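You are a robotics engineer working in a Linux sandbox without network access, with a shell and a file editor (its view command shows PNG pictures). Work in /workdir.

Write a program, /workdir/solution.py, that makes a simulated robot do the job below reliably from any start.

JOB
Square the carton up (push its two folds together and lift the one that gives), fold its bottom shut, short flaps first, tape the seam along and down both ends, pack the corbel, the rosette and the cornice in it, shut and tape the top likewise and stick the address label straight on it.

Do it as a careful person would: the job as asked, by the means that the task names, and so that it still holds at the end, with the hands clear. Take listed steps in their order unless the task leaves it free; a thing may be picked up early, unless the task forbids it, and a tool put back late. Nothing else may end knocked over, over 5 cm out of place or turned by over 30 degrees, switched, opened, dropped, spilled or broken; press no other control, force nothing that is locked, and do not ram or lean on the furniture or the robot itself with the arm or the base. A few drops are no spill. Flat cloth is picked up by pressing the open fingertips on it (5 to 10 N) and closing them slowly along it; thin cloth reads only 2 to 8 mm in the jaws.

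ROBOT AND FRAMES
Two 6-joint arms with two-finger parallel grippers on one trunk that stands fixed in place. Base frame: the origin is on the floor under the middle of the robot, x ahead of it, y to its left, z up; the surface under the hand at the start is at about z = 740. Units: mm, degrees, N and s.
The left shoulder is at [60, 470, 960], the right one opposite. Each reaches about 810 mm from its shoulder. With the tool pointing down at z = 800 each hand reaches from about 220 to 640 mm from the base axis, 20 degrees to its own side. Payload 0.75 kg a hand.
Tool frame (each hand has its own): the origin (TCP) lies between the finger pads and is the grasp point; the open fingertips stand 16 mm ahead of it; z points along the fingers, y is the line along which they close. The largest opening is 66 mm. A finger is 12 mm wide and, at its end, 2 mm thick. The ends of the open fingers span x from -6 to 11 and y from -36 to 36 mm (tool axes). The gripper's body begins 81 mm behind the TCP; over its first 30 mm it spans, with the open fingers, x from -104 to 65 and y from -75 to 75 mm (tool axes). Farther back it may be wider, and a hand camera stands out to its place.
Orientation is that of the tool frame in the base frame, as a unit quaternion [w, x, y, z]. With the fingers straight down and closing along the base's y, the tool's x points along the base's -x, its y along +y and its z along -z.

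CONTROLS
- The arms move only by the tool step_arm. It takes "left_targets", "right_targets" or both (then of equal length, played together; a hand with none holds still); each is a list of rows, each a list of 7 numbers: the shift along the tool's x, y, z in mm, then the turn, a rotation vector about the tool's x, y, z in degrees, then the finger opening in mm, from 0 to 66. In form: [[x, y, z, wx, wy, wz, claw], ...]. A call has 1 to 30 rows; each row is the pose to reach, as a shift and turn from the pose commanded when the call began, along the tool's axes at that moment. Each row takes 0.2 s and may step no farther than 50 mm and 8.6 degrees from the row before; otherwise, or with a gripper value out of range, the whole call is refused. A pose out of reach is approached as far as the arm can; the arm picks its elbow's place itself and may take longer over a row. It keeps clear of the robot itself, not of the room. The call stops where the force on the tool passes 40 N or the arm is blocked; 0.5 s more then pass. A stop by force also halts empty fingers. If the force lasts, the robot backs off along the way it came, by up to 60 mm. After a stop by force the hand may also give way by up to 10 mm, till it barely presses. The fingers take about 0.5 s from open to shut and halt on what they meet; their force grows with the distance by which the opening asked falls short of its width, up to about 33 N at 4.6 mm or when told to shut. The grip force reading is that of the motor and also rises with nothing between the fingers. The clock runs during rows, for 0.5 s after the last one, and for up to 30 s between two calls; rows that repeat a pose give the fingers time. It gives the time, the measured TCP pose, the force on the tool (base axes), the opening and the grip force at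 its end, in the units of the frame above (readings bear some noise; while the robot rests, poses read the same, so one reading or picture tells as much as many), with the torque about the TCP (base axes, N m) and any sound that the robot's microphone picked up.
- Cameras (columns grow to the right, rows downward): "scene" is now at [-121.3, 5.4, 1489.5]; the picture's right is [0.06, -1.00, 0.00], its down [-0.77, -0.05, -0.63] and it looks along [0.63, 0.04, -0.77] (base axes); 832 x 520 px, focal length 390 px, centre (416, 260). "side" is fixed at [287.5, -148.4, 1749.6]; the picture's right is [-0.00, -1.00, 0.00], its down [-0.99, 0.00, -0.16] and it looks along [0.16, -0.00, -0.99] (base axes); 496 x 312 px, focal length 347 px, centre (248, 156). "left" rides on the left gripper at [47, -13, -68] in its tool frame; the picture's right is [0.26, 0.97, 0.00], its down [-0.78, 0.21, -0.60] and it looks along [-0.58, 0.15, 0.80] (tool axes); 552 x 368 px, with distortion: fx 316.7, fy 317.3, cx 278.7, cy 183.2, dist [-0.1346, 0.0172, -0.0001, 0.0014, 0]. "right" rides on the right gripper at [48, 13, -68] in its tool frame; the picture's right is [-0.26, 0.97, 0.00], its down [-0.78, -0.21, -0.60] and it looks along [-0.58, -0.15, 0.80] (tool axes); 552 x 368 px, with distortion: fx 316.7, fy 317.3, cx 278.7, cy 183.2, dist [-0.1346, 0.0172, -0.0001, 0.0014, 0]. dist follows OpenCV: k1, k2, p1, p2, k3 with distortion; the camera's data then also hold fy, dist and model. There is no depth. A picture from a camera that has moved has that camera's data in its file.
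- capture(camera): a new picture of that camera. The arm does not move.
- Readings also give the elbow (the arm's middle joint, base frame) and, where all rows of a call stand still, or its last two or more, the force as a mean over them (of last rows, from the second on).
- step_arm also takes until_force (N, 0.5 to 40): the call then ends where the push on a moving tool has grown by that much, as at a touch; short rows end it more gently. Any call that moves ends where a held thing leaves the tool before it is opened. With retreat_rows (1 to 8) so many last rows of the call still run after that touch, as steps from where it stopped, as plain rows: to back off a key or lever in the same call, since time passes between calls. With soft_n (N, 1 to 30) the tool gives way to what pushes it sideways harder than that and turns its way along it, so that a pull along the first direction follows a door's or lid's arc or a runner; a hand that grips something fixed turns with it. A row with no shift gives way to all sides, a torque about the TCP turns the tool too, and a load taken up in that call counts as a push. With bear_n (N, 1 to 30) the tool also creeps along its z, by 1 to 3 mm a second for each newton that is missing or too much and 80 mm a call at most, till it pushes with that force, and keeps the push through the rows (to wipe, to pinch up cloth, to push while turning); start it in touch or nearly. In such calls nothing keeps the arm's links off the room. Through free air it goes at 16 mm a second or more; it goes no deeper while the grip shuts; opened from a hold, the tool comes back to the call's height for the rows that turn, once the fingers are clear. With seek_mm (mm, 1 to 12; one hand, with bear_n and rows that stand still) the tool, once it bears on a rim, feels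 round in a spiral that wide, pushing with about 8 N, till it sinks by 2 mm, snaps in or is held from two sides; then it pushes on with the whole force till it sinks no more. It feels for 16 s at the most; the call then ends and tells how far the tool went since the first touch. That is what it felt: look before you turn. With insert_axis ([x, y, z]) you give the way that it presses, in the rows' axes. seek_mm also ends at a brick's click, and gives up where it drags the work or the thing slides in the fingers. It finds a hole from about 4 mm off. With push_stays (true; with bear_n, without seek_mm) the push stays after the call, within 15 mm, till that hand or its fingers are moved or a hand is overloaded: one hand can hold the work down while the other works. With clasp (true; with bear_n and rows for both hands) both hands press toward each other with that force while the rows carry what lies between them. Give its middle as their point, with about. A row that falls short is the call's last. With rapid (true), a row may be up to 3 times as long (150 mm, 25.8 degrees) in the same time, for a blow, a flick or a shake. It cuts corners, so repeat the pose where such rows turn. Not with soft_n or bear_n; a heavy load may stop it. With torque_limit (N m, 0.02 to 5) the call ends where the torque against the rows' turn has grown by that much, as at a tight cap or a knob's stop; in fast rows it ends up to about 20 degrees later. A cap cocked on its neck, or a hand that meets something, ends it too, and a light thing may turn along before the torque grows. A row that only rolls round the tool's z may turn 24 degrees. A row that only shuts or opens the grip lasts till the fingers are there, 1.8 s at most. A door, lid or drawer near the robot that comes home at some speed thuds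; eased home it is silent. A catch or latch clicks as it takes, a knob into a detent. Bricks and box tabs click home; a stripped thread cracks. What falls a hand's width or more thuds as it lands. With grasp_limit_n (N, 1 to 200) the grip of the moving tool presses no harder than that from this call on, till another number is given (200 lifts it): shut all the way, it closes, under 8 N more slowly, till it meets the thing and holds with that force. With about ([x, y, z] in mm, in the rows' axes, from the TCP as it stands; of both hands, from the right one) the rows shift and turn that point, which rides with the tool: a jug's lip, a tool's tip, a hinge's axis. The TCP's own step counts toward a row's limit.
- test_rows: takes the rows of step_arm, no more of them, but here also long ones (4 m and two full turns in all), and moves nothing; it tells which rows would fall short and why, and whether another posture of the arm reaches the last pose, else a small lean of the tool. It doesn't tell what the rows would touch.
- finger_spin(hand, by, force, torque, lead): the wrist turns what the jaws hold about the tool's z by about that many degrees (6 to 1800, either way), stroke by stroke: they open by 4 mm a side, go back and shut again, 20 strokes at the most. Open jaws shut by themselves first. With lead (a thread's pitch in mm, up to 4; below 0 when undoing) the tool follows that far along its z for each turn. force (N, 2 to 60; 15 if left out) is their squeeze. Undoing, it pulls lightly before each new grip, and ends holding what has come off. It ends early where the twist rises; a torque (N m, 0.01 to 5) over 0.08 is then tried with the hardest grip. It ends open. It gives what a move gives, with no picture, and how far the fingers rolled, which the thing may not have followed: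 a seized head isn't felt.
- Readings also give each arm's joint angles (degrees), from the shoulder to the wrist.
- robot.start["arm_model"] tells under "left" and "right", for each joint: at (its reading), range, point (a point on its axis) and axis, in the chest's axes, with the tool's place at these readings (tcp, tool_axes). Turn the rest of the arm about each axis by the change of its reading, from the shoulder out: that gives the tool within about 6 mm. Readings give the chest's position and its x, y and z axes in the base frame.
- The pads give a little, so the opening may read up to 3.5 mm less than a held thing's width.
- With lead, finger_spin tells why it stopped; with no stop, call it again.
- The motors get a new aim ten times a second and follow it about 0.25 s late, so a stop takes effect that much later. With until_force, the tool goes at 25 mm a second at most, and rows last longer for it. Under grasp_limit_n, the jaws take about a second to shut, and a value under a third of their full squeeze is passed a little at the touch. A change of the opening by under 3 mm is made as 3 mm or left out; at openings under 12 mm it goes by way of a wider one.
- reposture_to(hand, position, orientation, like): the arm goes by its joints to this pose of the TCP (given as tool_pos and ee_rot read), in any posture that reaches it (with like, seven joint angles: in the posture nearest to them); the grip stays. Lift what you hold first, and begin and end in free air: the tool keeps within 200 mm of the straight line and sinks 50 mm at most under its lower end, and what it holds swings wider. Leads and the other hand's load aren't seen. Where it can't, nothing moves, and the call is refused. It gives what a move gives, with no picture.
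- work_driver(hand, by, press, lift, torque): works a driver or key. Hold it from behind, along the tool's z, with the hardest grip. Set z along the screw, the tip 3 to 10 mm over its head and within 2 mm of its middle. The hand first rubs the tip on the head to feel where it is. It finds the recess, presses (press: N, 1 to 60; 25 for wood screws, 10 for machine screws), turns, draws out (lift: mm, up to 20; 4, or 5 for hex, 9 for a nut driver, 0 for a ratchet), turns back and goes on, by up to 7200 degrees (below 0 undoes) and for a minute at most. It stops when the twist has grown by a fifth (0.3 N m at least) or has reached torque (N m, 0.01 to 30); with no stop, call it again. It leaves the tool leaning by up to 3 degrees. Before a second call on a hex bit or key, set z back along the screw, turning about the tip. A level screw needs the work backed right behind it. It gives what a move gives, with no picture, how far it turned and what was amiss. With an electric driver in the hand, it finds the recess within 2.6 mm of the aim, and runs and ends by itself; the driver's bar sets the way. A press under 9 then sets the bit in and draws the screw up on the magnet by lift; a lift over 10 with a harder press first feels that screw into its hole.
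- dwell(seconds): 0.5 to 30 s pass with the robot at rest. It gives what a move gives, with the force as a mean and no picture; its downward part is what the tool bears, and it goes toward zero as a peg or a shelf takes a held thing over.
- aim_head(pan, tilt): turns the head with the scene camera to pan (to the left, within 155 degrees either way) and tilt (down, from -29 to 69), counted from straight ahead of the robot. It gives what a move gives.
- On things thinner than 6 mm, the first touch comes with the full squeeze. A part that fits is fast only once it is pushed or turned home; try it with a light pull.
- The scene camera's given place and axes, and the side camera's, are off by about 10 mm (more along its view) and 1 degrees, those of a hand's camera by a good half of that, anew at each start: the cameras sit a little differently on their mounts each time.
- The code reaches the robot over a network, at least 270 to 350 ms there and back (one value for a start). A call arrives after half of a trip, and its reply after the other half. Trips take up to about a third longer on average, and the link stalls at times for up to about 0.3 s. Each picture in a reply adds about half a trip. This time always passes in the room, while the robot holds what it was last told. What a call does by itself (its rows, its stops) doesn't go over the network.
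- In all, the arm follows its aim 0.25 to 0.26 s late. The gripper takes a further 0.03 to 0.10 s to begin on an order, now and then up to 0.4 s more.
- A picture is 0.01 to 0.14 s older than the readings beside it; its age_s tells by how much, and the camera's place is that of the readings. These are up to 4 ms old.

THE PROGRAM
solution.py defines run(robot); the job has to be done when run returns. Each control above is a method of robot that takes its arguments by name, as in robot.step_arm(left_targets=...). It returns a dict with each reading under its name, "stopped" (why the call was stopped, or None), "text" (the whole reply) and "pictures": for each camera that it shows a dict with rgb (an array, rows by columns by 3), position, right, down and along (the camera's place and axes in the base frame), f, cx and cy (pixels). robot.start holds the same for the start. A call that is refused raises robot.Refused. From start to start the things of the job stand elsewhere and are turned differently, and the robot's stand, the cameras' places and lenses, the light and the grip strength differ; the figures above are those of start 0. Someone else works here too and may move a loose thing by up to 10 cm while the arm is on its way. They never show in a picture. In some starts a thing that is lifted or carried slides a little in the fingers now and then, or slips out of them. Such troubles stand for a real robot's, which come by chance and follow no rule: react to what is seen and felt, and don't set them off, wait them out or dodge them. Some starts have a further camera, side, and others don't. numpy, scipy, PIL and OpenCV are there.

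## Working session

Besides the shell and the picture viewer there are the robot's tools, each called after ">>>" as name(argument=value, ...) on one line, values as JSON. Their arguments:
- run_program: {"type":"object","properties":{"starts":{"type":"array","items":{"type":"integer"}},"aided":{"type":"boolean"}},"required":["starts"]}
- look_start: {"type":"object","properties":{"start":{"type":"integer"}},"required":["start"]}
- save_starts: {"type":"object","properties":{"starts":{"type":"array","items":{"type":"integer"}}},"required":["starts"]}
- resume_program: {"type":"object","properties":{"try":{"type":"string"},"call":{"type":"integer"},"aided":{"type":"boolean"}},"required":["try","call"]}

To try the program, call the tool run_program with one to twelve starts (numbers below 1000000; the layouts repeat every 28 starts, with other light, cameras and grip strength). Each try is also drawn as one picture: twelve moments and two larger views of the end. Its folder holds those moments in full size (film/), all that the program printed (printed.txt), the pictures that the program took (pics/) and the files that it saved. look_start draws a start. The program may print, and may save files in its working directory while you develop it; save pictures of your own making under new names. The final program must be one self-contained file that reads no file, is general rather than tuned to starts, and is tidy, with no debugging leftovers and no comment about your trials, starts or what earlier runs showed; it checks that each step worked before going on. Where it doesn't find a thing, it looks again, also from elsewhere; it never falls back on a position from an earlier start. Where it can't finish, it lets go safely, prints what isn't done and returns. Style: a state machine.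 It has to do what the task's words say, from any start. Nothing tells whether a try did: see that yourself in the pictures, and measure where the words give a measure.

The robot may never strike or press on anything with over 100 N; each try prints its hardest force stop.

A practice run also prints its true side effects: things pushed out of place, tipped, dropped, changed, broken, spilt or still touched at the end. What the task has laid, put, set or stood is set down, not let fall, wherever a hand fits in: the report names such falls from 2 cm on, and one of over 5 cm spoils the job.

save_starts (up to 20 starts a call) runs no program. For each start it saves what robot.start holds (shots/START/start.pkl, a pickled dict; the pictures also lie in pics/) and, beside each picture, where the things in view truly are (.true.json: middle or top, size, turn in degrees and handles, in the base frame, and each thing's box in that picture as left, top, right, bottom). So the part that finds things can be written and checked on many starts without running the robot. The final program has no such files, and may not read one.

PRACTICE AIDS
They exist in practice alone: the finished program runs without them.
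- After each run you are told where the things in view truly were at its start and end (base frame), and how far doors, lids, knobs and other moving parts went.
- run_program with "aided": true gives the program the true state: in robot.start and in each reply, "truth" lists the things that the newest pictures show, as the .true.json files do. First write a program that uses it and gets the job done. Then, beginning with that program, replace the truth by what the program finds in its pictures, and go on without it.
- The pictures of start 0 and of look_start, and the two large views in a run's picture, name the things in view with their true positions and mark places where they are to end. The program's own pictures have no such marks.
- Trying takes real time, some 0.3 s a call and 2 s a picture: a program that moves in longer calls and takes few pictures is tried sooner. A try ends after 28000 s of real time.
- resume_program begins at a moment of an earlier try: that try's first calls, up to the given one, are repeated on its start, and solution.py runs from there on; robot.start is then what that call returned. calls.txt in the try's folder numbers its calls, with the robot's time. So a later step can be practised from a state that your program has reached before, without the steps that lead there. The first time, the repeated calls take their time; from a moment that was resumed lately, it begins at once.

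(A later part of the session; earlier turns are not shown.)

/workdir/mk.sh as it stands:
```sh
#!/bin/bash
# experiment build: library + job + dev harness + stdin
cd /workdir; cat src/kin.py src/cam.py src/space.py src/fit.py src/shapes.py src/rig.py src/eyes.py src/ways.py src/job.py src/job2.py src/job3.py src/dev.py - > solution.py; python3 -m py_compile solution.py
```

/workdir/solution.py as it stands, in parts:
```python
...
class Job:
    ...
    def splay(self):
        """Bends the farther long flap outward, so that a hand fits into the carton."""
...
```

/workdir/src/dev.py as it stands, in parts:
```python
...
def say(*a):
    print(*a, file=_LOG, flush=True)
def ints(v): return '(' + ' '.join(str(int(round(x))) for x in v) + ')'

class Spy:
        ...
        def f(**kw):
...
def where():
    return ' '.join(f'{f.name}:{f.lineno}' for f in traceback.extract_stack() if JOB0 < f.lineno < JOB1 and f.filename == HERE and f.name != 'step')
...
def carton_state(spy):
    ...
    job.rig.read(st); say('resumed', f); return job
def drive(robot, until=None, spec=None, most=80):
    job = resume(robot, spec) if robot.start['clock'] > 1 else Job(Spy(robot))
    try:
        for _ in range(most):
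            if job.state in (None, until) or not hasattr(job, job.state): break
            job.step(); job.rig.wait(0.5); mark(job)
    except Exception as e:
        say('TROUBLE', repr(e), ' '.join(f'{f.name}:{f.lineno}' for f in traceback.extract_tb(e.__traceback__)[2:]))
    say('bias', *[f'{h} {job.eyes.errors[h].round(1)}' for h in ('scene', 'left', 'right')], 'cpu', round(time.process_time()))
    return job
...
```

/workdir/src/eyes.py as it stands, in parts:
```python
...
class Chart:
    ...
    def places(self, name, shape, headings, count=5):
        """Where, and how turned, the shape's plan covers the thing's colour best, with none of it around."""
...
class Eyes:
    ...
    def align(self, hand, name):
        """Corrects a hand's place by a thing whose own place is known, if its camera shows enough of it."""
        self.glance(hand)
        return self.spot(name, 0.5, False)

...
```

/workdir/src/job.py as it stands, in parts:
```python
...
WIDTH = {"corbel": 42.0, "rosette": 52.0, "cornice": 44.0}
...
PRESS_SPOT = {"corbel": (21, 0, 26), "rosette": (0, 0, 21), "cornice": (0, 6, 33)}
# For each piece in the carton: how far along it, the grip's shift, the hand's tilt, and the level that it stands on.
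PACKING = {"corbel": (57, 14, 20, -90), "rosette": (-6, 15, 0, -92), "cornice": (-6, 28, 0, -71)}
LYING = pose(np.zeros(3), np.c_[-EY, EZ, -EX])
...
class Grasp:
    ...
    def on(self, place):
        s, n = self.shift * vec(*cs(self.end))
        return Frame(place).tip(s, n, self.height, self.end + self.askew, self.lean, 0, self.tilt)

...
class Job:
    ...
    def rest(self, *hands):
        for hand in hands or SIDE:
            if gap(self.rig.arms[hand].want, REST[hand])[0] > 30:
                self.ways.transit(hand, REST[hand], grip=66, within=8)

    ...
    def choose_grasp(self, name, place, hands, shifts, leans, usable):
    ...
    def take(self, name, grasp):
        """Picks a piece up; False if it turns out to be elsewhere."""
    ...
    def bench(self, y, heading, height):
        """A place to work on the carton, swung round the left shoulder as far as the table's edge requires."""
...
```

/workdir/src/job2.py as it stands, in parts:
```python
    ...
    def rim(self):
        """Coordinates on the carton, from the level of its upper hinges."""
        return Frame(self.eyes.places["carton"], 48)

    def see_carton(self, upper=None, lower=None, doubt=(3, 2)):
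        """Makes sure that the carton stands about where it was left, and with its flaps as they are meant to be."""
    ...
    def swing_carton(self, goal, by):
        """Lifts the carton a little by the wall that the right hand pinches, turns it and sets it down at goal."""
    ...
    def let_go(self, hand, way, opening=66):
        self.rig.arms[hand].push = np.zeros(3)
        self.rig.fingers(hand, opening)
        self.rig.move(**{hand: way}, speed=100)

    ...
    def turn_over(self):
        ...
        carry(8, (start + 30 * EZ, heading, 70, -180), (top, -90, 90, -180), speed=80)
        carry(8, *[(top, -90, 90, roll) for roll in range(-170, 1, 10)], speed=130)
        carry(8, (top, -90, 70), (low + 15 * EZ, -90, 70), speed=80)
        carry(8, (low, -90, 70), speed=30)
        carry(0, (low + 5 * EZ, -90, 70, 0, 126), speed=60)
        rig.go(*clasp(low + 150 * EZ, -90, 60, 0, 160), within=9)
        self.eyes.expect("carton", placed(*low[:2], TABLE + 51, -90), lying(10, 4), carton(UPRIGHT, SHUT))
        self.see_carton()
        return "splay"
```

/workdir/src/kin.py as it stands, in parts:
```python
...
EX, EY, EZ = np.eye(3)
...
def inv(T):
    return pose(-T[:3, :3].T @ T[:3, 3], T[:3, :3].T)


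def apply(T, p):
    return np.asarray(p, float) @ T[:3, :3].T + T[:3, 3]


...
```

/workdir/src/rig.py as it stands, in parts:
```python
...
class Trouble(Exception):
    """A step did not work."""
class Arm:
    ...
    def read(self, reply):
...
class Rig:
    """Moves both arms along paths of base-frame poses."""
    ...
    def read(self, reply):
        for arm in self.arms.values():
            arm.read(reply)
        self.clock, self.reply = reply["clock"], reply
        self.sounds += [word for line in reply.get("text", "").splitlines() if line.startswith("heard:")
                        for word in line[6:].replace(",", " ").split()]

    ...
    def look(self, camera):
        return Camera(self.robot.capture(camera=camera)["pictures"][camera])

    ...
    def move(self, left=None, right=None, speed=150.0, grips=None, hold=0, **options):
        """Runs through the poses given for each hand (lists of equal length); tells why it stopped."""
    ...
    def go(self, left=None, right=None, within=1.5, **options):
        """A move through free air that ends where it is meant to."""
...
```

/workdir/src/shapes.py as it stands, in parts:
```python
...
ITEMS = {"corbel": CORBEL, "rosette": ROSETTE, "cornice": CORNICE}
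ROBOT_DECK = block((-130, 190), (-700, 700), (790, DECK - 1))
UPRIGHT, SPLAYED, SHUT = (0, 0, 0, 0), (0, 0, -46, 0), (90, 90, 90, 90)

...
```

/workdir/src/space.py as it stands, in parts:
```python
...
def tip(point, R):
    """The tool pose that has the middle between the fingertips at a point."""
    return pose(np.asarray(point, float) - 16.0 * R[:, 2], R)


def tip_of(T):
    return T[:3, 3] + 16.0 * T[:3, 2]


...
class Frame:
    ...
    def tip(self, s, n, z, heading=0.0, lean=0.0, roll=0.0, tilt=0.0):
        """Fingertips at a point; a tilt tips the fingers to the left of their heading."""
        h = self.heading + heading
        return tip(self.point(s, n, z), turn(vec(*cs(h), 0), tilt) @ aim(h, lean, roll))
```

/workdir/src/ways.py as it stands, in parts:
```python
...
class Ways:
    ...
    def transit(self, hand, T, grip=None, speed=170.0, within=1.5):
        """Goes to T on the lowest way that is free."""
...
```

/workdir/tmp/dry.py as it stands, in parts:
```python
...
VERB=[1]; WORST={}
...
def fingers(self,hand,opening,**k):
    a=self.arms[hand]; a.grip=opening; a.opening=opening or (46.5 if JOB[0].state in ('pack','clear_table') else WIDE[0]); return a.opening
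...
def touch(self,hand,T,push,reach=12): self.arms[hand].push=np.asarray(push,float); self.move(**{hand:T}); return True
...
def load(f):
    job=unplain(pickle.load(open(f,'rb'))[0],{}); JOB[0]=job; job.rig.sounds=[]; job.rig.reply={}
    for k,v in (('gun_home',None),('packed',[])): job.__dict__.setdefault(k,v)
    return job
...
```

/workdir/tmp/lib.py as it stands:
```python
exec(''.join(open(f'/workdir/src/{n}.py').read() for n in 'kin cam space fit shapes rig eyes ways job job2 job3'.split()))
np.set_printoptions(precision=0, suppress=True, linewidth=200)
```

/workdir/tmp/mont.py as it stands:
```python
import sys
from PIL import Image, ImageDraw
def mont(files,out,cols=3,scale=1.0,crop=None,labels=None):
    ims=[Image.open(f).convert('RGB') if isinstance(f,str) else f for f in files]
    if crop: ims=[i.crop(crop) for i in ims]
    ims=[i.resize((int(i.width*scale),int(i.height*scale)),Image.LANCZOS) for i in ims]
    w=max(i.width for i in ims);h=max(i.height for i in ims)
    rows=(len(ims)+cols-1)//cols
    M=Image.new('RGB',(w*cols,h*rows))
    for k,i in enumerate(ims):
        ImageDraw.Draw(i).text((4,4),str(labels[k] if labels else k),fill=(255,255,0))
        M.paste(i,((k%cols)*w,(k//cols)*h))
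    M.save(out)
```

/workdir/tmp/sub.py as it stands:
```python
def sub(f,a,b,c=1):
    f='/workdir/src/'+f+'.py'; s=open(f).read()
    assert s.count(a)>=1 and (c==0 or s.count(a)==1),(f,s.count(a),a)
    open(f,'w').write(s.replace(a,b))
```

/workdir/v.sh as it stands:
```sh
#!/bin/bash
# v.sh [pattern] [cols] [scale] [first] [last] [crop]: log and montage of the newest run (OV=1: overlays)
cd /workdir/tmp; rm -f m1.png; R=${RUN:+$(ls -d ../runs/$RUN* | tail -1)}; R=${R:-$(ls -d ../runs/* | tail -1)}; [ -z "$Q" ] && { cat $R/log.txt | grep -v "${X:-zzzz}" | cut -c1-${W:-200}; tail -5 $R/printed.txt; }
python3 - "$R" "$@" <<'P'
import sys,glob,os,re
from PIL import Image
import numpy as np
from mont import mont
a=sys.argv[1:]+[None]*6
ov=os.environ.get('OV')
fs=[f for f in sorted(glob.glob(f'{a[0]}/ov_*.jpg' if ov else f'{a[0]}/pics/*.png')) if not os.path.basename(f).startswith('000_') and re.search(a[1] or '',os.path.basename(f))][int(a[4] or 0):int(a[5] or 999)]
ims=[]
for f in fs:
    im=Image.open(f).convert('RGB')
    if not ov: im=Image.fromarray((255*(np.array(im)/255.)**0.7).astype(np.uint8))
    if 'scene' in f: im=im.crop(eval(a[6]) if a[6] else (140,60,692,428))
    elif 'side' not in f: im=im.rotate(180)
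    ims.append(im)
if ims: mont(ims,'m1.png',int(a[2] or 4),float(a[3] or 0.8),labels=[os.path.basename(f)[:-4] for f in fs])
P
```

```bash
cd /workdir && OV=1 ./v.sh . 4 0.8
```

```text
resumed /workdir/runs/059_start17/mark_0369.pkl
  375 r carton ok q0.62 n31 at(390 -83 791) h-91 tw(1 -3 1 0 0 0) err(-1 0 1) -0 c(315 -85 790) y89.0 t90 L=88 b[90 90 90 90?] t[0 -0 1 -1] 
  touch 390 right True at-T (-1 0 -2) tip (327 -183 829) bias (-1 1 -1 -1 -1 5) F (-2 -2 10)
  391 s carton ok q0.78 n96 at(376 -120 791) h-39 tw(-2 6 0 0 0 2) err(-23 13 1) 1? c(330 -186 790) y140.0 t90 L=87 b[90 90 90 90] t[0 -0 1 -1] 
  404 s carton ok q0.54 n91 at(375 -119 791) h-42 tw(-1 1 1 0 0 -3) err(-3 4 1) -1 c(330 -183 790) y139.0 t90 L=87 b[90 90 90 90?] t[0 -0 0 -12] 
== 405 t843 pack
  take corbel right end 0 shift 14 askew 0 lean 15 tilt 0
  408 r corbel ok q0.63 n93 at(-5 -126 833) h89 tw(-8 2 -4 0 1 0) err(2 3 0) -2
  411 r corbel ok q0.58 n99 at(-5 -125 833) h90 tw(-3 2 -3 0 1 1) err(2 4 0) -1
  opening 40.0
  420 s carton ok q0.63 n109 at(375 -120 791) h-42 tw(0 -1 1 0 0 0) err(-3 4 1) -1 c(330 -183 790) y139.0 t90 L=87 b[90 90? 90 90] t[0 -0 0 -12] 
  touch 428 right True at-T (1 7 20) tip (441 -127 790) bias (0 -1 0 -1 -1 5) F (1 0 10)
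    429 right hand out of reach, approached as far as the arm can: row 1 (row 1: the arm can't take that pose from this posture; short by 0.0 mm and 5.0 degrees) pack:1836 let_go:1545
== 431 t890 pack
  take rosette right end 90 shift 15 askew 0 lean 15 tilt 0
  435 r rosette ok q0.93 n89 at(52 -3 833) h-90 tw(-1 -5 -4 0 -1 0) err(2 3 0) -1
  439 r rosette ok q0.91 n113 at(52 -4 833) h-90 tw(-1 -3 -2 0 -1 0) err(2 2 0) -1
  opening 51.5
  452 s carton ok q0.65 n109 at(375 -120 791) h-42 tw(0 0 1 0 0 0) err(-4 4 1) -1 c(330 -183 790) y139.0 t90 L=87 b[90? 90 90 90] t[0 -0 0 -10] 
  touch 462 right True at-T (2 9 17) tip (395 -82 777) bias (1 0 1 -1 -1 5) F (6 7 5)
== 465 t943 pack
  take cornice right end 0 shift 28 askew 0 lean 15 tilt 0
  469 r cornice ok q0.66 n115 at(-3 131 833) h90 tw(-5 -1 -1 0 0 0) err(2 6 0) -1
  474 r cornice ok q0.61 n114 at(-4 131 833) h90 tw(-2 0 -1 0 0 0) err(1 6 0) -1
TROUBLE Trouble('the grip missed the cornice') pack:1823 take_logged:1977 take:1290
bias scene [  3.8  -4.6 -14.1  -0.   -0.2  -0.7] left [-0.8 -1.3  3.5  0.3 -2.4 -3.8] right [ 1.4 -0.3  1.2 -0.9 -1.2  4.7] cpu 6
```

View /workdir/tmp/m1.png

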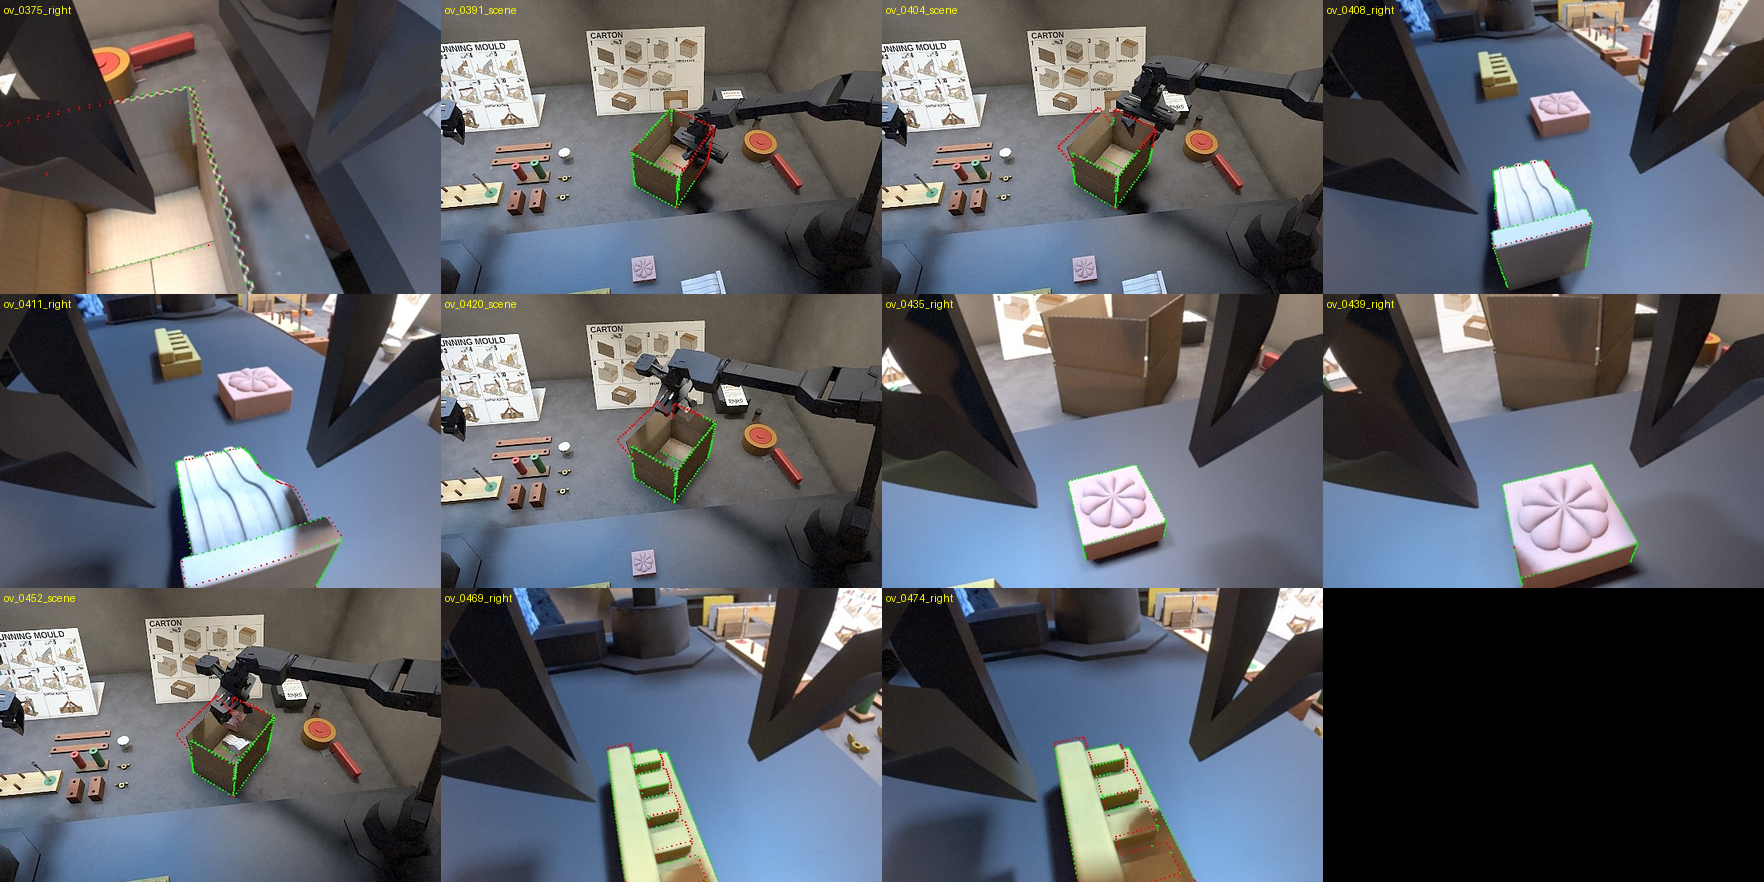

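```bash
cd /workdir && ls runs/060_start17 | head -30; sed -n '392,404p;474,482p' runs/060_start17/calls.txt | cut -c1-220; ls runs/060_start17/film
```

```text
calls.txt
eye_0375.pkl
eye_0391.pkl
eye_0404.pkl
eye_0408.pkl
eye_0411.pkl
eye_0420.pkl
eye_0435.pkl
eye_0439.pkl
eye_0452.pkl
eye_0469.pkl
eye_0474.pkl
film
film.png
log.txt
mark_0405.pkl
mark_0431.pkl
mark_0465.pkl
ov_0375_right.jpg
ov_0391_scene.jpg
ov_0404_scene.jpg
ov_0408_right.jpg
ov_0411_right.jpg
ov_0420_scene.jpg
ov_0435_right.jpg
ov_0439_right.jpg
ov_0452_scene.jpg
ov_0469_right.jpg
ov_0474_right.jpg
pics
392 817.8 s step_arm
393 819.4 s step_arm
394 820.7 s step_arm
395 822.0 s step_arm
396 823.3 s step_arm
397 825.6 s step_arm
398 827.6 s step_arm
399 829.5 s step_arm
400 832.2 s step_arm
401 833.7 s step_arm
402 835.8 s step_arm
403 840.5 s step_arm
404 840.9 s capture
474 956.8 s capture
475 958.6 s step_arm
476 959.9 s step_arm
477 961.3 s step_arm
478 962.6 s step_arm
479 964.2 s step_arm
480 965.8 s step_arm
481 967.2 s step_arm
482 968.9 s step_arm
00_531s.png
01_559s.png
02_589s.png
03_661s.png
04_696s.png
05_733s.png
06_775s.png
07_811s.png
08_841s.png
09_918s.png
10_922s.png
11_969s.png
```

```bash
cd /workdir && cat >> src/dev.py <<'E'
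TRACE = {}
JOBS = []
_move, _fingers = Rig.move, Rig.fingers
def traced(rig, hands, extra=''):
    names = [f.name for f in traceback.extract_stack()]
    cams = [c for k, c in TRACE.items() if k in names]
    if not cams or 'transit' in names or 'touch' in names or 'rest' in names: return
    job = JOBS[0]; F = inv(job.rim().T) if 'carton' in job.eyes.places else np.eye(4)
    for c in cams[0]: rig.look(c)
    say(f'   {rig.robot.n}', where().split()[-1], extra, *[f"{h[0]} w{ints(apply(F, tip_of(rig.arms[h].want)))} e{ints(F[:3,:3] @ (tip_of(rig.arms[h].at)-tip_of(rig.arms[h].want)))} F{ints(F[:3,:3] @ rig.arms[h].force)}" for h in hands], carton_state(rig.robot) if cams[0] else '')
def move_logged(self, left=None, right=None, *a, **k):
    r = _move(self, left, right, *a, **k); traced(self, [h for h, p in (('left', left), ('right', right)) if p is not None]); return r
def fingers_logged(self, hand, *a, **k):
    r = _fingers(self, hand, *a, **k); traced(self, [hand], f'op{r}'); return r
Rig.move, Rig.fingers = move_logged, fingers_logged
E
python3 - <<'E'
exec(open('tmp/sub.py').read())
sub('dev','''    try:
        for _ in range(most):''','''    JOBS[:] = [job]
    try:
        for _ in range(most):''')
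E
./mk.sh <<'E'
def run(robot):
    TRACE['splay']=('scene',)
    drive(robot, most=1)
E
cd tmp; python3 - <<'E'
from mont import mont
from PIL import Image
ims=[Image.open(f'../runs/060_start17/film/{f}.png').convert('RGB') for f in ('07_811s','08_841s','09_918s','11_969s')]
print(ims[0].size)
mont(ims,'m1.png',2,1.0)
E
```

```text
(640, 400)
```

>>> resume_program(try="runs/059_start17", call=369, aided=true)

```text
start 17: the program ran to its end; ended at 848 s after 47 calls; force stops 0; side effects: cast corbel is still touched; cast rosette is still touched; cast cornice is still touched; picture: runs/061_start17/film.png
truly, at the start (base frame, mm): carton middle [397.0, -106.0, 742.0], turned -80.0 degrees; corbel middle [592.0, 59.0, 765.0], turned -117.0 degrees; carton inside top [355.0, -113.0, 818.0], turned -80.0 degrees; rosette middle [294.0, 133.0, 751.0], turned -31.0 degrees; cornice middle [418.0, 132.0, 757.0], turned 150.0 degrees; address label middle [627.0, -389.0, 815.0], turned -93.0 degrees; carton back bottom flap middle [339.0, -269.0, 751.0], turned to 0.0 degrees (shut 90.0, open 0.0); carton back wall middle [424.0, -253.0, 751.0], turned to 178.0 degrees (shut 90.0, open 0.0); carton front bottom flap middle [312.0, -121.0, 742.0], turned to 0.0 degrees (shut 90.0, open 0.0); carton left bottom flap middle [310.0, -91.0, 748.0], turned to 0.0 degrees (shut 90.0, open 0.0); carton left wall middle [391.0, -76.0, 748.0], turned to 2.0 degrees (shut 90.0, open 0.0); carton back top flap middle [509.0, -238.0, 751.0], turned to 0.0 degrees (shut 90.0, open 0.0); carton front top flap middle [482.0, -90.0, 742.0], turned to 0.0 degrees (shut 90.0, open 0.0); carton left top flap middle [472.0, -61.0, 748.0], turned to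 0.0 degrees (shut 90.0, open 0.0); brass wing nut middle [320.0, 228.0, 750.0], turned -90.0 degrees; red tape gun middle [404.0, -468.0, 769.0], turned 8.0 degrees
truly, at the end (base frame, mm): carton middle [331.0, -183.0, 790.0], turned 139.0 degrees; corbel middle [-7.0, -129.0, 858.0], turned 91.0 degrees; carton inside top [382.0, -125.0, 748.0], turned 139.0 degrees; rosette middle [50.0, -6.0, 844.0], turned -179.0 degrees; cornice middle [-5.0, 125.0, 850.0], turned 91.0 degrees; address label middle [627.0, -389.0, 815.0], turned -93.0 degrees; carton front top flap middle [332.0, -182.0, 876.0], turned to 1.3 degrees (shut 90.0, open 0.0); carton left top flap middle [460.0, -193.0, 872.0], turned to 0.0 degrees (shut 90.0, open 0.0); carton right top flap middle [299.0, -53.0, 872.0], turned to -0.0 degrees (shut 90.0, open 0.0); carton back top flap middle [433.0, -57.0, 875.0], turned to -12.9 degrees (shut 90.0, open 0.0); carton left wall middle [460.0, -193.0, 790.0], turned to 87.4 degrees (shut 90.0, open 0.0); carton right wall middle [299.0, -53.0, 790.0], turned to 87.4 degrees (shut 90.0, open 0.0); carton front bottom flap middle [356.0, -154.0, 742.0], turned to 90.1 degrees (shut 90.0, open 0.0); carton back wall middle [427.0, -63.0, 790.0], turned to 92.6 degrees (shut 90.0, open 0.0); carton left bottom flap middle [430.0, -169.0, 746.0], turned to 89.8 degrees (shut 90.0, open 0.0); carton right bottom flap middle [328.0, -77.0, 746.0], turned to 89.8 degrees (shut 90.0, open 0.0)
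truly, parts that move: carton back bottom flap turns from 90 (shut) to 0 (open) degrees: 0 at the start, 0 to 90 on the way, 90 at the end; carton back wall turns from 90 (shut) to 0 (open) degrees: 178 at the start, 92.5 to 178 on the way, 92.6 at the end; carton front bottom flap turns from 90 (shut) to 0 (open) degrees: 0 at the start, 0 to 90.2 on the way, 90.1 at the end; carton left bottom flap turns from 90 (shut) to 0 (open) degrees: 0 at the start, 0 to 89.9 on the way, 89.8 at the end; carton left wall turns from 90 (shut) to 0 (open) degrees: 2 at the start, 2 to 87.5 on the way, 87.4 at the end; carton back top flap turns from 90 (shut) to 0 (open) degrees: 0 at the start, -28.7 to 0 on the way, -12.9 at the end; carton front top flap turns from 90 (shut) to 0 (open) degrees: 0 at the start, 0 to 1.4 on the way, 1.3 at the end; carton left top flap turns from 90 (shut) to 0 (open) degrees: 0 at the start, 0 to 0 on the way, 0 at the end
```

```bash
cd /workdir && ./v.sh scene 4 0.8 5 13 "(260,60,600,400)"
```

```text
resumed /workdir/runs/059_start17/mark_0369.pkl
  375 r carton ok q0.60 n30 at(390 -83 791) h-91 tw(0 -3 0 0 0 0) err(-2 0 1) -0 c(315 -85 790) y89.0 t90 L=88 b[90 90 90 90?] t[0 -0 1 -1] 
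   377 pinch_wall:1785  r w(0 -76 85) e(0 6 5) F(-2 1 4) c(315 -85 790) y89.0 t90 L=88 b[90 90 90 90?] t[0 -0 1 -1] 
   381 pinch_wall:1786  r w(0 -76 -10) e(2 5 2) F(-1 1 3) c(315 -85 790) y89.0 t90 L=88 b[90 90 90 90] t[0 -0 1 -1] 
   386 pinch_wall:1787 op2.6 r w(0 -76 -10) e(0 0 -1) F(-10 7 1) c(315 -85 790) y89.0 t90 L=88 b[90 90 90 90] t[0 -0 1 -1] 
   388 swing_carton:1518  r w(101 -60 3) e(1 0 -3) F(-9 7 -3) c(329 -188 801) y140.0 t92 L=87 b[90 90 90 90] t[0 -0 1 -1] 
  touch 393 right True at-T (1 -1 -3) tip (329 -184 828) bias (-1 1 -1 -1 -1 5) F (-1 0 12)
  394 s carton ok q0.78 n96 at(377 -120 791) h-39 tw(-1 5 0 0 0 2) err(-23 14 1) 1? c(331 -187 790) y140.0 t90 L=87 b[90 90 90 90] t[0 -0 1 -1] 
   397 splay:1801  l w(-40 51 55) e(1 2 0) F(2 -1 4) c(331 -187 790) y140.0 t90 L=87 b[90 90 90 90?] t[0 -0 1 -1] 
   402 splay:1805  l w(-40 98 47) e(-2 -5 -6) F(18 -11 0) c(331 -186 790) y140.0 t90 L=87 b[90 90 90 90?] t[0 -0 1 -24] 
   404 splay:1805  l w(-40 119 29) e(-4 -27 4) F(8 -10 9) c(332 -186 790) y140.0 t90 L=87 b[90 90 90 90?] t[0 -0 1 -27] 
   406 splay:1805  l w(-40 127 3) e(-5 -44 9) F(4 -12 17) c(332 -186 790) y140.0 t90 L=87? b[90 90 90 90] t[0 -0 1 -29] 
   408 splay:1807  l w(-40 107 116) e(-1 2 -4) F(1 -1 -5) c(331 -183 790) y139.0 t90 L=87 b[90 90 90 90] t[0 -0 1 -13] 
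   410 let_go:1545 op50.2 r w(2 -79 -11) e(2 -1 -3) F(0 -1 2) c(331 -183 790) y139.0 t90 L=87 b[90 90 90 90] t[0 -0 1 -13] 
   412 let_go:1546  r w(0 -77 110) e(4 -2 1) F(1 1 -6) c(331 -183 790) y139.0 t90 L=87 b[90 90? 90 90] t[0 -0 1 -13] 
  415 s carton ok q0.54 n91 at(376 -119 791) h-42 tw(-1 2 0 0 0 -3) err(-3 4 1) -1 c(331 -183 790) y139.0 t90 L=87 b[90 90 90 90?] t[0 -0 1 -13] 
== 416 t848 pack
bias scene [  2.7  -4.6 -14.5  -0.   -0.1  -0.6] left [-0.1 -1.1  3.6  0.3 -2.5 -4. ] right [-0.7 -0.4 -0.5 -0.9 -1.1  4.6] cpu 2
```

View /workdir/tmp/m1.png

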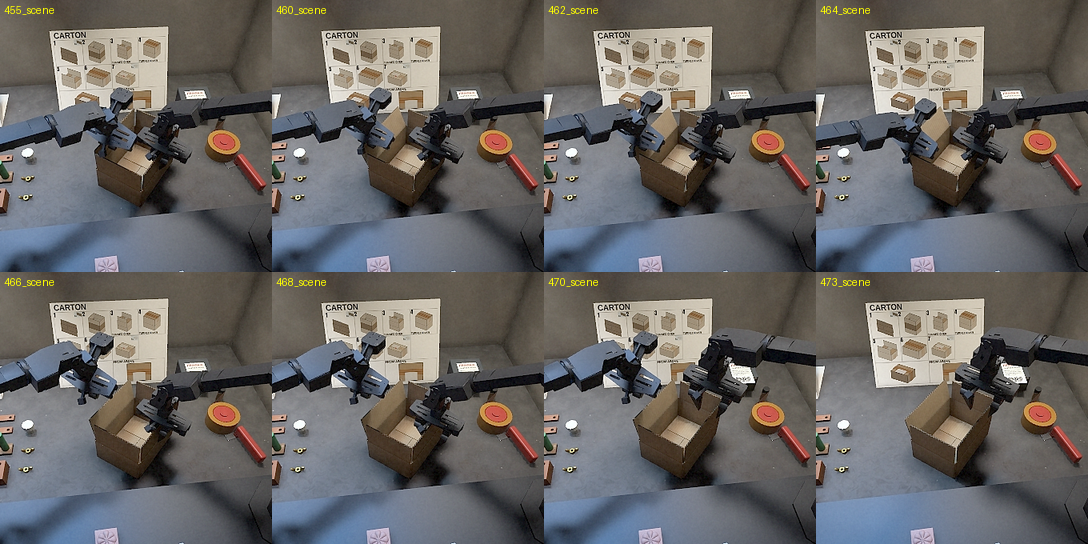

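```bash
cd /workdir
cat > src/job3.py <<'E'

    # Packing

    def pinch_wall(self):
        """Takes the nearer long wall and its upright flap between the right fingers."""
        rig = self.rig
        self.ways.transit("right", self.rim().tip(0, -76.5, 115), grip=66, within=4)
        self.eyes.align("right", "carton")
        rig.go(right=self.rim().tip(0, -76.5, 85), speed=80, within=4)
        rig.go(right=self.rim().tip(0, -76.5, -10), speed=80, grips={"right": 50}, within=3)
        rig.fingers("right", 0)

    def to_bench(self):
        self.rest("left")
        self.pinch_wall()
        self.swing_carton(self.bench(-125, -41, 51), 0)
        self.let_go("right", self.rim().tip(0, -76.5, 110), 50)
        self.see_carton()
        return "pack"

    def pack(self):
        """Takes the next piece and sets it down in the carton, the hand leaning so that it fits between the flaps."""
        rig, right = self.rig, self.right
        if len(self.packed) == len(ITEMS):
            return "fold_top"
        name = list(ITEMS)[len(self.packed)]
        shift, lean, s, z, tilt = PACKING[name]
        grasp = self.choose_grasp(name, self.eyes.places[name], ["right"], (shift,), (lean,), lambda grasp: not grasp.tilt)
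        if grasp is None:
            raise Trouble(f"the {name} is out of reach")
        if not self.take(name, grasp):
            return "pack"

        def stowing(height, short=0):
            return self.rim().tip(s - short, 46, z + height, 90, 26, 0, -tilt)
        self.ways.transit("right", stowing(190, 10), within=4)
        self.see_carton()
        rig.go(right=stowing(110, 10), speed=100, within=3)
        rig.go(right=stowing(14, 10), speed=80, within=4)
        if right.opening < WIDTH[name] - 8:
            raise Trouble(f"the {name} slipped out")
        rig.move(right=stowing(10), speed=40)
        rig.touch("right", stowing(4), -1.5 * EZ, 9)
        right.cargo, right.load = np.zeros((0, 3)), 0.0
        self.let_go("right", [stowing(40, 4), stowing(180, 10)], WIDTH[name] + 11)
        self.packed.append(name)
        return "pack"
E
python3 - <<'E'
exec(open('tmp/sub.py').read())
sub('job','''# For each piece in the carton: how far along it, the grip's shift, the hand's tilt, and the level that it stands on.
PACKING = {"corbel": (57, 14, 20, -90), "rosette": (-6, 15, 0, -92), "cornice": (-6, 28, 0, -71)}''','''# For packing each piece: the grasp's shift and lean, the fingertips' place along the carton and under its rim, their tilt.
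PACKING = {"corbel": (24, 14, 48, -60, 14), "rosette": (21, 12, -3, -70, 0), "cornice": (37, 26, -3, -63, 0)}''')
sub('shapes','UPRIGHT, SPLAYED, SHUT = (0, 0, 0, 0), (0, 0, -46, 0), (90, 90, 90, 90)','UPRIGHT, SHUT = (0, 0, 0, 0), (90, 90, 90, 90)')
sub('job2','return "splay"','return "to_bench"')
E
cat > tmp/w5.py <<'E'
exec(open('/workdir/tmp/dry.py').read())
job=load('/workdir/runs/059_start17/mark_0369.pkl'); VERB[0]=2; job.state='to_bench'
run(job,'fold_top')
E
python3 tmp/w5.py | tail -42
```

```text
     r 6 tip (314 -80 829) st493 q4 61 m23 other332 body6 to_bench:1791 pinch_wall:1786
   ! r 19 tip (328 -183 842) st475 q4 55 m24 other332 body3 to_bench:1792 swing_carton:1518
   ! r 1 tip (328 -183 831) st403 q4 54 m51 other424 body-1 to_bench:1792 swing_carton:1519
     r 6 tip (328 -183 949) st444 q4 57 m52 other400 body12 to_bench:1793 let_go:1546
== to_bench 28s
     r 26 tip (-2 -152 915) st444 q4 47 m49 other369 body66 pack:1807 take:1280 sight:1269
     r 3 tip (-2 -119 885) st331 q4 42 m50 other396 body51 pack:1807 take:1282
     r 2 tip (-2 -110 870) st333 q4 39 m53 other386 body42 pack:1807 take:1285
     r 4 tip (-2 -103 841) st332 q4 33 m53 other380 body16 pack:1807 take:1286
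     r 3 tip (-2 -103 886) st346 q4 36 m54 other379 body82 pack:1807 take:1294
     r 20 tip (437 -115 969) st469 q4 48 m55 other295 body86 pack:1812
     r 4 tip (437 -115 889) st461 q4 38 m50 other341 body22 pack:1814
     r 6 tip (437 -115 793) st437 q4 25 m39 other346 body8 pack:1815
   ! r 2 tip (444 -122 789) st426 q4 24 m39 other349 body1 pack:1818
   ! r 1 tip (444 -122 783) st425 q4 23 m38 other351 body1 pack:1819
   ! r 10 tip (437 -115 959) st465 q4 26 m40 other337 body3 pack:1821 let_go:1546
== pack 26s
     r 19 tip (27 -1 916) st521 q4 49 m42 other252 body76 pack:1807 take:1280 sight:1269
     r 3 tip (59 -1 885) st499 q4 71 m43 other285 body80 pack:1807 take:1282
     r 2 tip (68 -1 870) st488 q4 69 m42 other291 body64 pack:1807 take:1285
     r 4 tip (74 -1 841) st484 q4 64 m40 other290 body47 pack:1807 take:1286
     r 3 tip (74 -1 886) st490 q4 66 m41 other289 body50 pack:1807 take:1294
     r 16 tip (398 -82 959) st515 q4 48 m43 other258 body84 pack:1812
     r 4 tip (398 -82 879) st456 q4 35 m50 other336 body22 pack:1814
     r 6 tip (398 -82 783) st433 q4 20 m39 other338 body8 pack:1815
   ! r 2 tip (406 -88 779) st422 q4 19 m38 other340 body4 pack:1818
   ! r 1 tip (406 -88 773) st422 q4 19 m38 other343 body1 pack:1819
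     r 10 tip (398 -82 949) st460 q4 21 m40 other332 body10 pack:1821 let_go:1546
== pack 24s
     r 19 tip (-1 104 903) st515 q4 45 m41 other202 body74 pack:1807 take:1280 sight:1269
     r 3 tip (-1 143 881) st532 q4 45 m32 other195 body54 pack:1807 take:1282
     r 2 tip (-1 155 867) st541 q4 47 m28 other182 body40 pack:1807 take:1285
     r 4 tip (-1 168 840) st550 q4 46 m24 other167 body13 pack:1807 take:1286
     r 3 tip (-1 168 885) st558 q4 48 m25 other169 body63 pack:1807 take:1294
     r 21 tip (398 -82 966) st558 q4 49 m26 other165 body67 pack:1812
     r 4 tip (398 -82 886) st458 q4 36 m50 other333 body23 pack:1814
     r 6 tip (398 -82 790) st434 q4 21 m40 other338 body10 pack:1815
     r 2 tip (406 -88 786) st422 q4 20 m39 other340 body10 pack:1818
   ! r 1 tip (406 -88 780) st422 q4 20 m39 other343 body5 pack:1819
     r 10 tip (398 -82 956) st463 q4 22 m41 other330 body10 pack:1821 let_go:1546
== pack 25s
== pack 0s
```

```bash
cd /workdir && python3 - <<'E'
exec(open('tmp/sub.py').read())
sub('dev','def drive(robot, until=None, spec=None, most=80):','def drive(robot, until=None, spec=None, most=80, state=None):')
sub('dev','    JOBS[:] = [job]\n','    JOBS[:] = [job]; job.state = state or job.state\n')
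E
./mk.sh <<'E'
def run(robot):
    TRACE['let_go']=('scene','right'); TRACE['pack']=()
    drive(robot, state='to_bench')
E
```

```text
(no output)
```

>>> resume_program(try="runs/059_start17", call=369, aided=true)

```text
start 17: the program ran to its end; ended at 965 s after 124 calls; force stops 0; side effects: none; picture: runs/062_start17/film.png
truly, at the start (base frame, mm): carton middle [397.0, -106.0, 742.0], turned -80.0 degrees; corbel middle [592.0, 59.0, 765.0], turned -117.0 degrees; carton inside top [355.0, -113.0, 818.0], turned -80.0 degrees; rosette middle [294.0, 133.0, 751.0], turned -31.0 degrees; cornice middle [418.0, 132.0, 757.0], turned 150.0 degrees; address label middle [627.0, -389.0, 815.0], turned -93.0 degrees; carton back bottom flap middle [339.0, -269.0, 751.0], turned to 0.0 degrees (shut 90.0, open 0.0); carton back wall middle [424.0, -253.0, 751.0], turned to 178.0 degrees (shut 90.0, open 0.0); carton front bottom flap middle [312.0, -121.0, 742.0], turned to 0.0 degrees (shut 90.0, open 0.0); carton left bottom flap middle [310.0, -91.0, 748.0], turned to 0.0 degrees (shut 90.0, open 0.0); carton left wall middle [391.0, -76.0, 748.0], turned to 2.0 degrees (shut 90.0, open 0.0); carton back top flap middle [509.0, -238.0, 751.0], turned to 0.0 degrees (shut 90.0, open 0.0); carton front top flap middle [482.0, -90.0, 742.0], turned to 0.0 degrees (shut 90.0, open 0.0); carton left top flap middle [472.0, -61.0, 748.0], turned to 0.0 degrees (shut 90.0, open 0.0); brass wing nut middle [320.0, 228.0, 750.0], turned -90.0 degrees; red tape gun middle [404.0, -468.0, 769.0], turned 8.0 degrees
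truly, at the end (base frame, mm): carton middle [332.0, -188.0, 790.0], turned 140.0 degrees; corbel middle [421.0, -147.0, 772.0], turned 44.0 degrees; carton inside top [382.0, -130.0, 748.0], turned 140.0 degrees; rosette middle [385.0, -102.0, 757.0], turned -131.0 degrees; cornice middle [371.0, -118.0, 785.0], turned 49.0 degrees; address label middle [627.0, -389.0, 815.0], turned -93.0 degrees; carton back top flap middle [427.0, -66.0, 876.0], turned to -1.3 degrees (shut 90.0, open 0.0); carton right top flap middle [298.0, -59.0, 872.0], turned to -0.0 degrees (shut 90.0, open 0.0); carton front top flap middle [333.0, -188.0, 876.0], turned to 0.5 degrees (shut 90.0, open 0.0); carton left top flap middle [461.0, -196.0, 872.0], turned to 0.0 degrees (shut 90.0, open 0.0); carton back wall middle [426.0, -67.0, 790.0], turned to 92.6 degrees (shut 90.0, open 0.0); carton right wall middle [298.0, -58.0, 790.0], turned to 87.4 degrees (shut 90.0, open 0.0); carton left wall middle [461.0, -196.0, 790.0], turned to 87.4 degrees (shut 90.0, open 0.0); carton back bottom flap middle [402.0, -96.0, 742.0], turned to 90.0 degrees (shut 90.0, open 0.0); carton right bottom flap middle [328.0, -82.0, 745.0], turned to 89.8 degrees (shut 90.0, open 0.0); carton front bottom flap middle [357.0, -159.0, 742.0], turned to 90.1 degrees (shut 90.0, open 0.0)
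truly, parts that move: carton back bottom flap turns from 90 (shut) to 0 (open) degrees: 0 at the start, 0 to 90 on the way, 90 at the end; carton back wall turns from 90 (shut) to 0 (open) degrees: 178 at the start, 92.5 to 178 on the way, 92.6 at the end; carton front bottom flap turns from 90 (shut) to 0 (open) degrees: 0 at the start, 0 to 90.2 on the way, 90.1 at the end; carton left bottom flap turns from 90 (shut) to 0 (open) degrees: 0 at the start, 0 to 89.9 on the way, 89.8 at the end; carton left wall turns from 90 (shut) to 0 (open) degrees: 2 at the start, 2 to 87.5 on the way, 87.4 at the end; carton back top flap turns from 90 (shut) to 0 (open) degrees: 0 at the start, -1.5 to 0 on the way, -1.3 at the end; carton front top flap turns from 90 (shut) to 0 (open) degrees: 0 at the start, 0 to 1.4 on the way, 0.5 at the end; carton left top flap turns from 90 (shut) to 0 (open) degrees: 0 at the start, 0 to 0 on the way, 0 at the end
```

```bash
cd /workdir && W=150 X='take:128[25]' ./v.sh right 4 0.7 6 
```

```text
resumed /workdir/runs/059_start17/mark_0369.pkl
  375 r carton ok q0.64 n32 at(390 -83 791) h-91 tw(0 -2 1 0 0 0) err(-1 0 1) -0 c(315 -85 790) y89.0 t90 L=88 b[90 90 90 90?] t[0 -0 1 -1] 
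  touch 388 right True at-T (0 -1 -1) tip (328 -184 830) bias (-1 1 -1 -1 -1 5) F (1 1 14)
   391 let_go:1545 op49.6 r w(0 -77 -9) e(1 -2 -3) F(-1 3 3) c(332 -188 790) y140.0 t90 L=87 b[90 90 90 90] t[0 -0 0 -1] 
   394 let_go:1546  r w(0 -77 110) e(3 -1 0) F(0 1 -5) c(332 -188 790) y140.0 t90 L=87 b[90 90 90 90?] t[0 -0 0 -1] 
  395 s carton ok q0.76 n109 at(376 -123 791) h-41 tw(-2 3 1 0 0 0) err(-3 5 1) -1 c(332 -188 790) y140.0 t90 L=87 b[90 90 90 90?] t[0 -0 0 -1] 
== 396 t816 pack
  take corbel right end 0 shift 24 askew 0 lean 14 tilt 0
  399 r corbel ok q0.60 n89 at(-5 -126 833) h90 tw(-7 2 -4 0 1 0) err(2 3 0) -1
  403 r corbel ok q0.69 n97 at(-6 -125 833) h90 tw(-4 2 -4 0 1 1) err(1 4 0) -1
   408 take:1286  r w(-303 -232 5) e(5 8 -1) F(-1 1 4) 
   409 take:1287 op40.3 r w(-303 -232 5) e(5 7 -2) F(0 1 4) 
   410 take:1294  r w(-303 -232 50) e(5 8 0) F(-1 1 -7) 
  opening 40.3
  414 s carton ok q0.77 n125 at(376 -123 791) h-41 tw(0 -1 1 0 0 0) err(-3 4 1) -1 c(332 -188 790) y140.0 t90 L=87 b[90 90? 90 90] t[0 -0 0 -1] 
   415 pack:1814  r w(38 46 50) e(2 -1 7) F(0 1 3) 
   417 pack:1815  r w(38 46 -46) e(1 1 4) F(0 2 3) 
   419 pack:1818  r w(48 46 -50) e(-1 -1 0) F(-1 0 1) 
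  touch 422 right True at-T (-2 0 -1) tip (440 -120 782) bias (0 -1 1 -1 -1 5) F (-4 -2 4)
   425 let_go:1545 op53.4 r w(48 46 -57) e(-1 -1 0) F(0 -2 6) c(332 -188 790) y140.0 t90 L=87 b[90 90 90 90] t[0 -0? 0 -2] 
   428 let_go:1546  r w(38 46 120) e(2 -1 1) F(0 1 -5) c(332 -188 790) y140.0 t90 L=87 b[90 90? 90 90] t[0 -0 0 -1] 
== 429 t867 pack
  take rosette right end 90 shift 21 askew 0 lean 12 tilt 0
  433 r rosette ok q0.93 n95 at(52 -3 833) h-90 tw(-1 -5 -3 0 -1 0) err(2 3 0) -1
  436 r rosette ok q0.93 n105 at(52 -4 833) h-90 tw(-1 -2 -3 0 0 0) err(2 2 0) -1
   441 take:1286  r w(-307 -108 5) e(3 1 0) F(-2 2 3) 
   442 take:1287 op51.2 r w(-307 -108 5) e(4 1 -1) F(0 0 2) 
   443 take:1294  r w(-307 -108 50) e(3 2 -2) F(-1 0 -6) 
  opening 51.2
  447 s carton ok q0.76 n119 at(375 -123 791) h-41 tw(0 0 1 0 0 0) err(-4 5 1) -1 c(332 -188 790) y140.0 t90 L=87 b[90? 90 90 90] t[0 -0 0 -1] 
   448 pack:1814  r w(-13 46 40) e(-1 -1 7) F(-1 2 4) 
   450 pack:1815  r w(-13 46 -56) e(-2 0 5) F(0 3 3) 
   452 pack:1818  r w(-3 46 -60) e(-4 4 3) F(-1 -4 3) 
  touch 455 right True at-T (0 5 0) tip (403 -82 773) bias (1 0 1 -1 -1 5) F (-1 -3 4)
   458 let_go:1545 op63.0 r w(-3 46 -66) e(-4 3 0) F(0 -6 3) c(332 -188 790) y140.0 t90 L=87 b[90 90 90 90] t[0? -0 0 -1] 
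   461 let_go:1546  r w(-13 46 110) e(-2 0 0) F(1 0 -7) c(332 -188 790) y140.0 t90 L=87 b[90? 90 90 90] t[0 -0 0 -1] 
== 462 t916 pack
  take cornice right end 0 shift 37 askew 0 lean 26 tilt 0
  464 r cornice ok q0.63 n120 at(-3 131 833) h90 tw(-6 -1 -1 0 0 0) err(2 6 0) -1
  469 r cornice ok q0.58 n115 at(-4 131 833) h90 tw(-2 -1 -2 -1 0 0) err(1 6 0) -1
   474 take:1286  r w(-477 -30 4) e(0 3 0) F(11 -9 1) 
   475 take:1287 op43.5 r w(-477 -30 4) e(-1 3 1) F(7 -7 1) 
   476 take:1294  r w(-477 -30 49) e(2 1 -8) F(-1 1 -8) 
  opening 43.5
  478 s carton ok q0.77 n120 at(375 -123 792) h-41 tw(0 0 1 0 0 0) err(-4 5 2) -1 c(332 -188 790) y140.0 t90 L=87 b[90? 90 90 90] t[0 -0 0 -1] 
   479 pack:1814  r w(-13 46 47) e(-1 0 1) F(1 1 2) 
   480 pack:1815  r w(-13 46 -49) e(-2 -1 2) F(0 3 2) 
   481 pack:1818  r w(-3 46 -53) e(-3 -1 1) F(0 3 2) 
  touch 485 right True at-T (-3 2 -2) tip (400 -84 778) bias (2 0 1 -1 -1 5) F (0 -1 6)
   488 let_go:1545 op54.7 r w(-3 46 -61) e(-3 -3 -3) F(1 -3 3) c(332 -188 790) y140.0 t90 L=87 b[90 90 90 90] t[0? -0 0 -1] 
   491 let_go:1546  r w(-13 46 117) e(-2 -1 -1) F(1 1 -6) c(332 -188 790) y140.0 t90 L=87 b[90? 90 90 90] t[0 -0 0 -1] 
== 492 t963 pack
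== 493 t964 fold_top
bias scene [  3.6  -4.3 -13.8   0.   -0.2  -0.7] left [-0.9 -1.3  3.5  0.3 -2.4 -3.8] right [ 1.5  0.   1.4 -1.  -1.1  4.7] cpu 6
```

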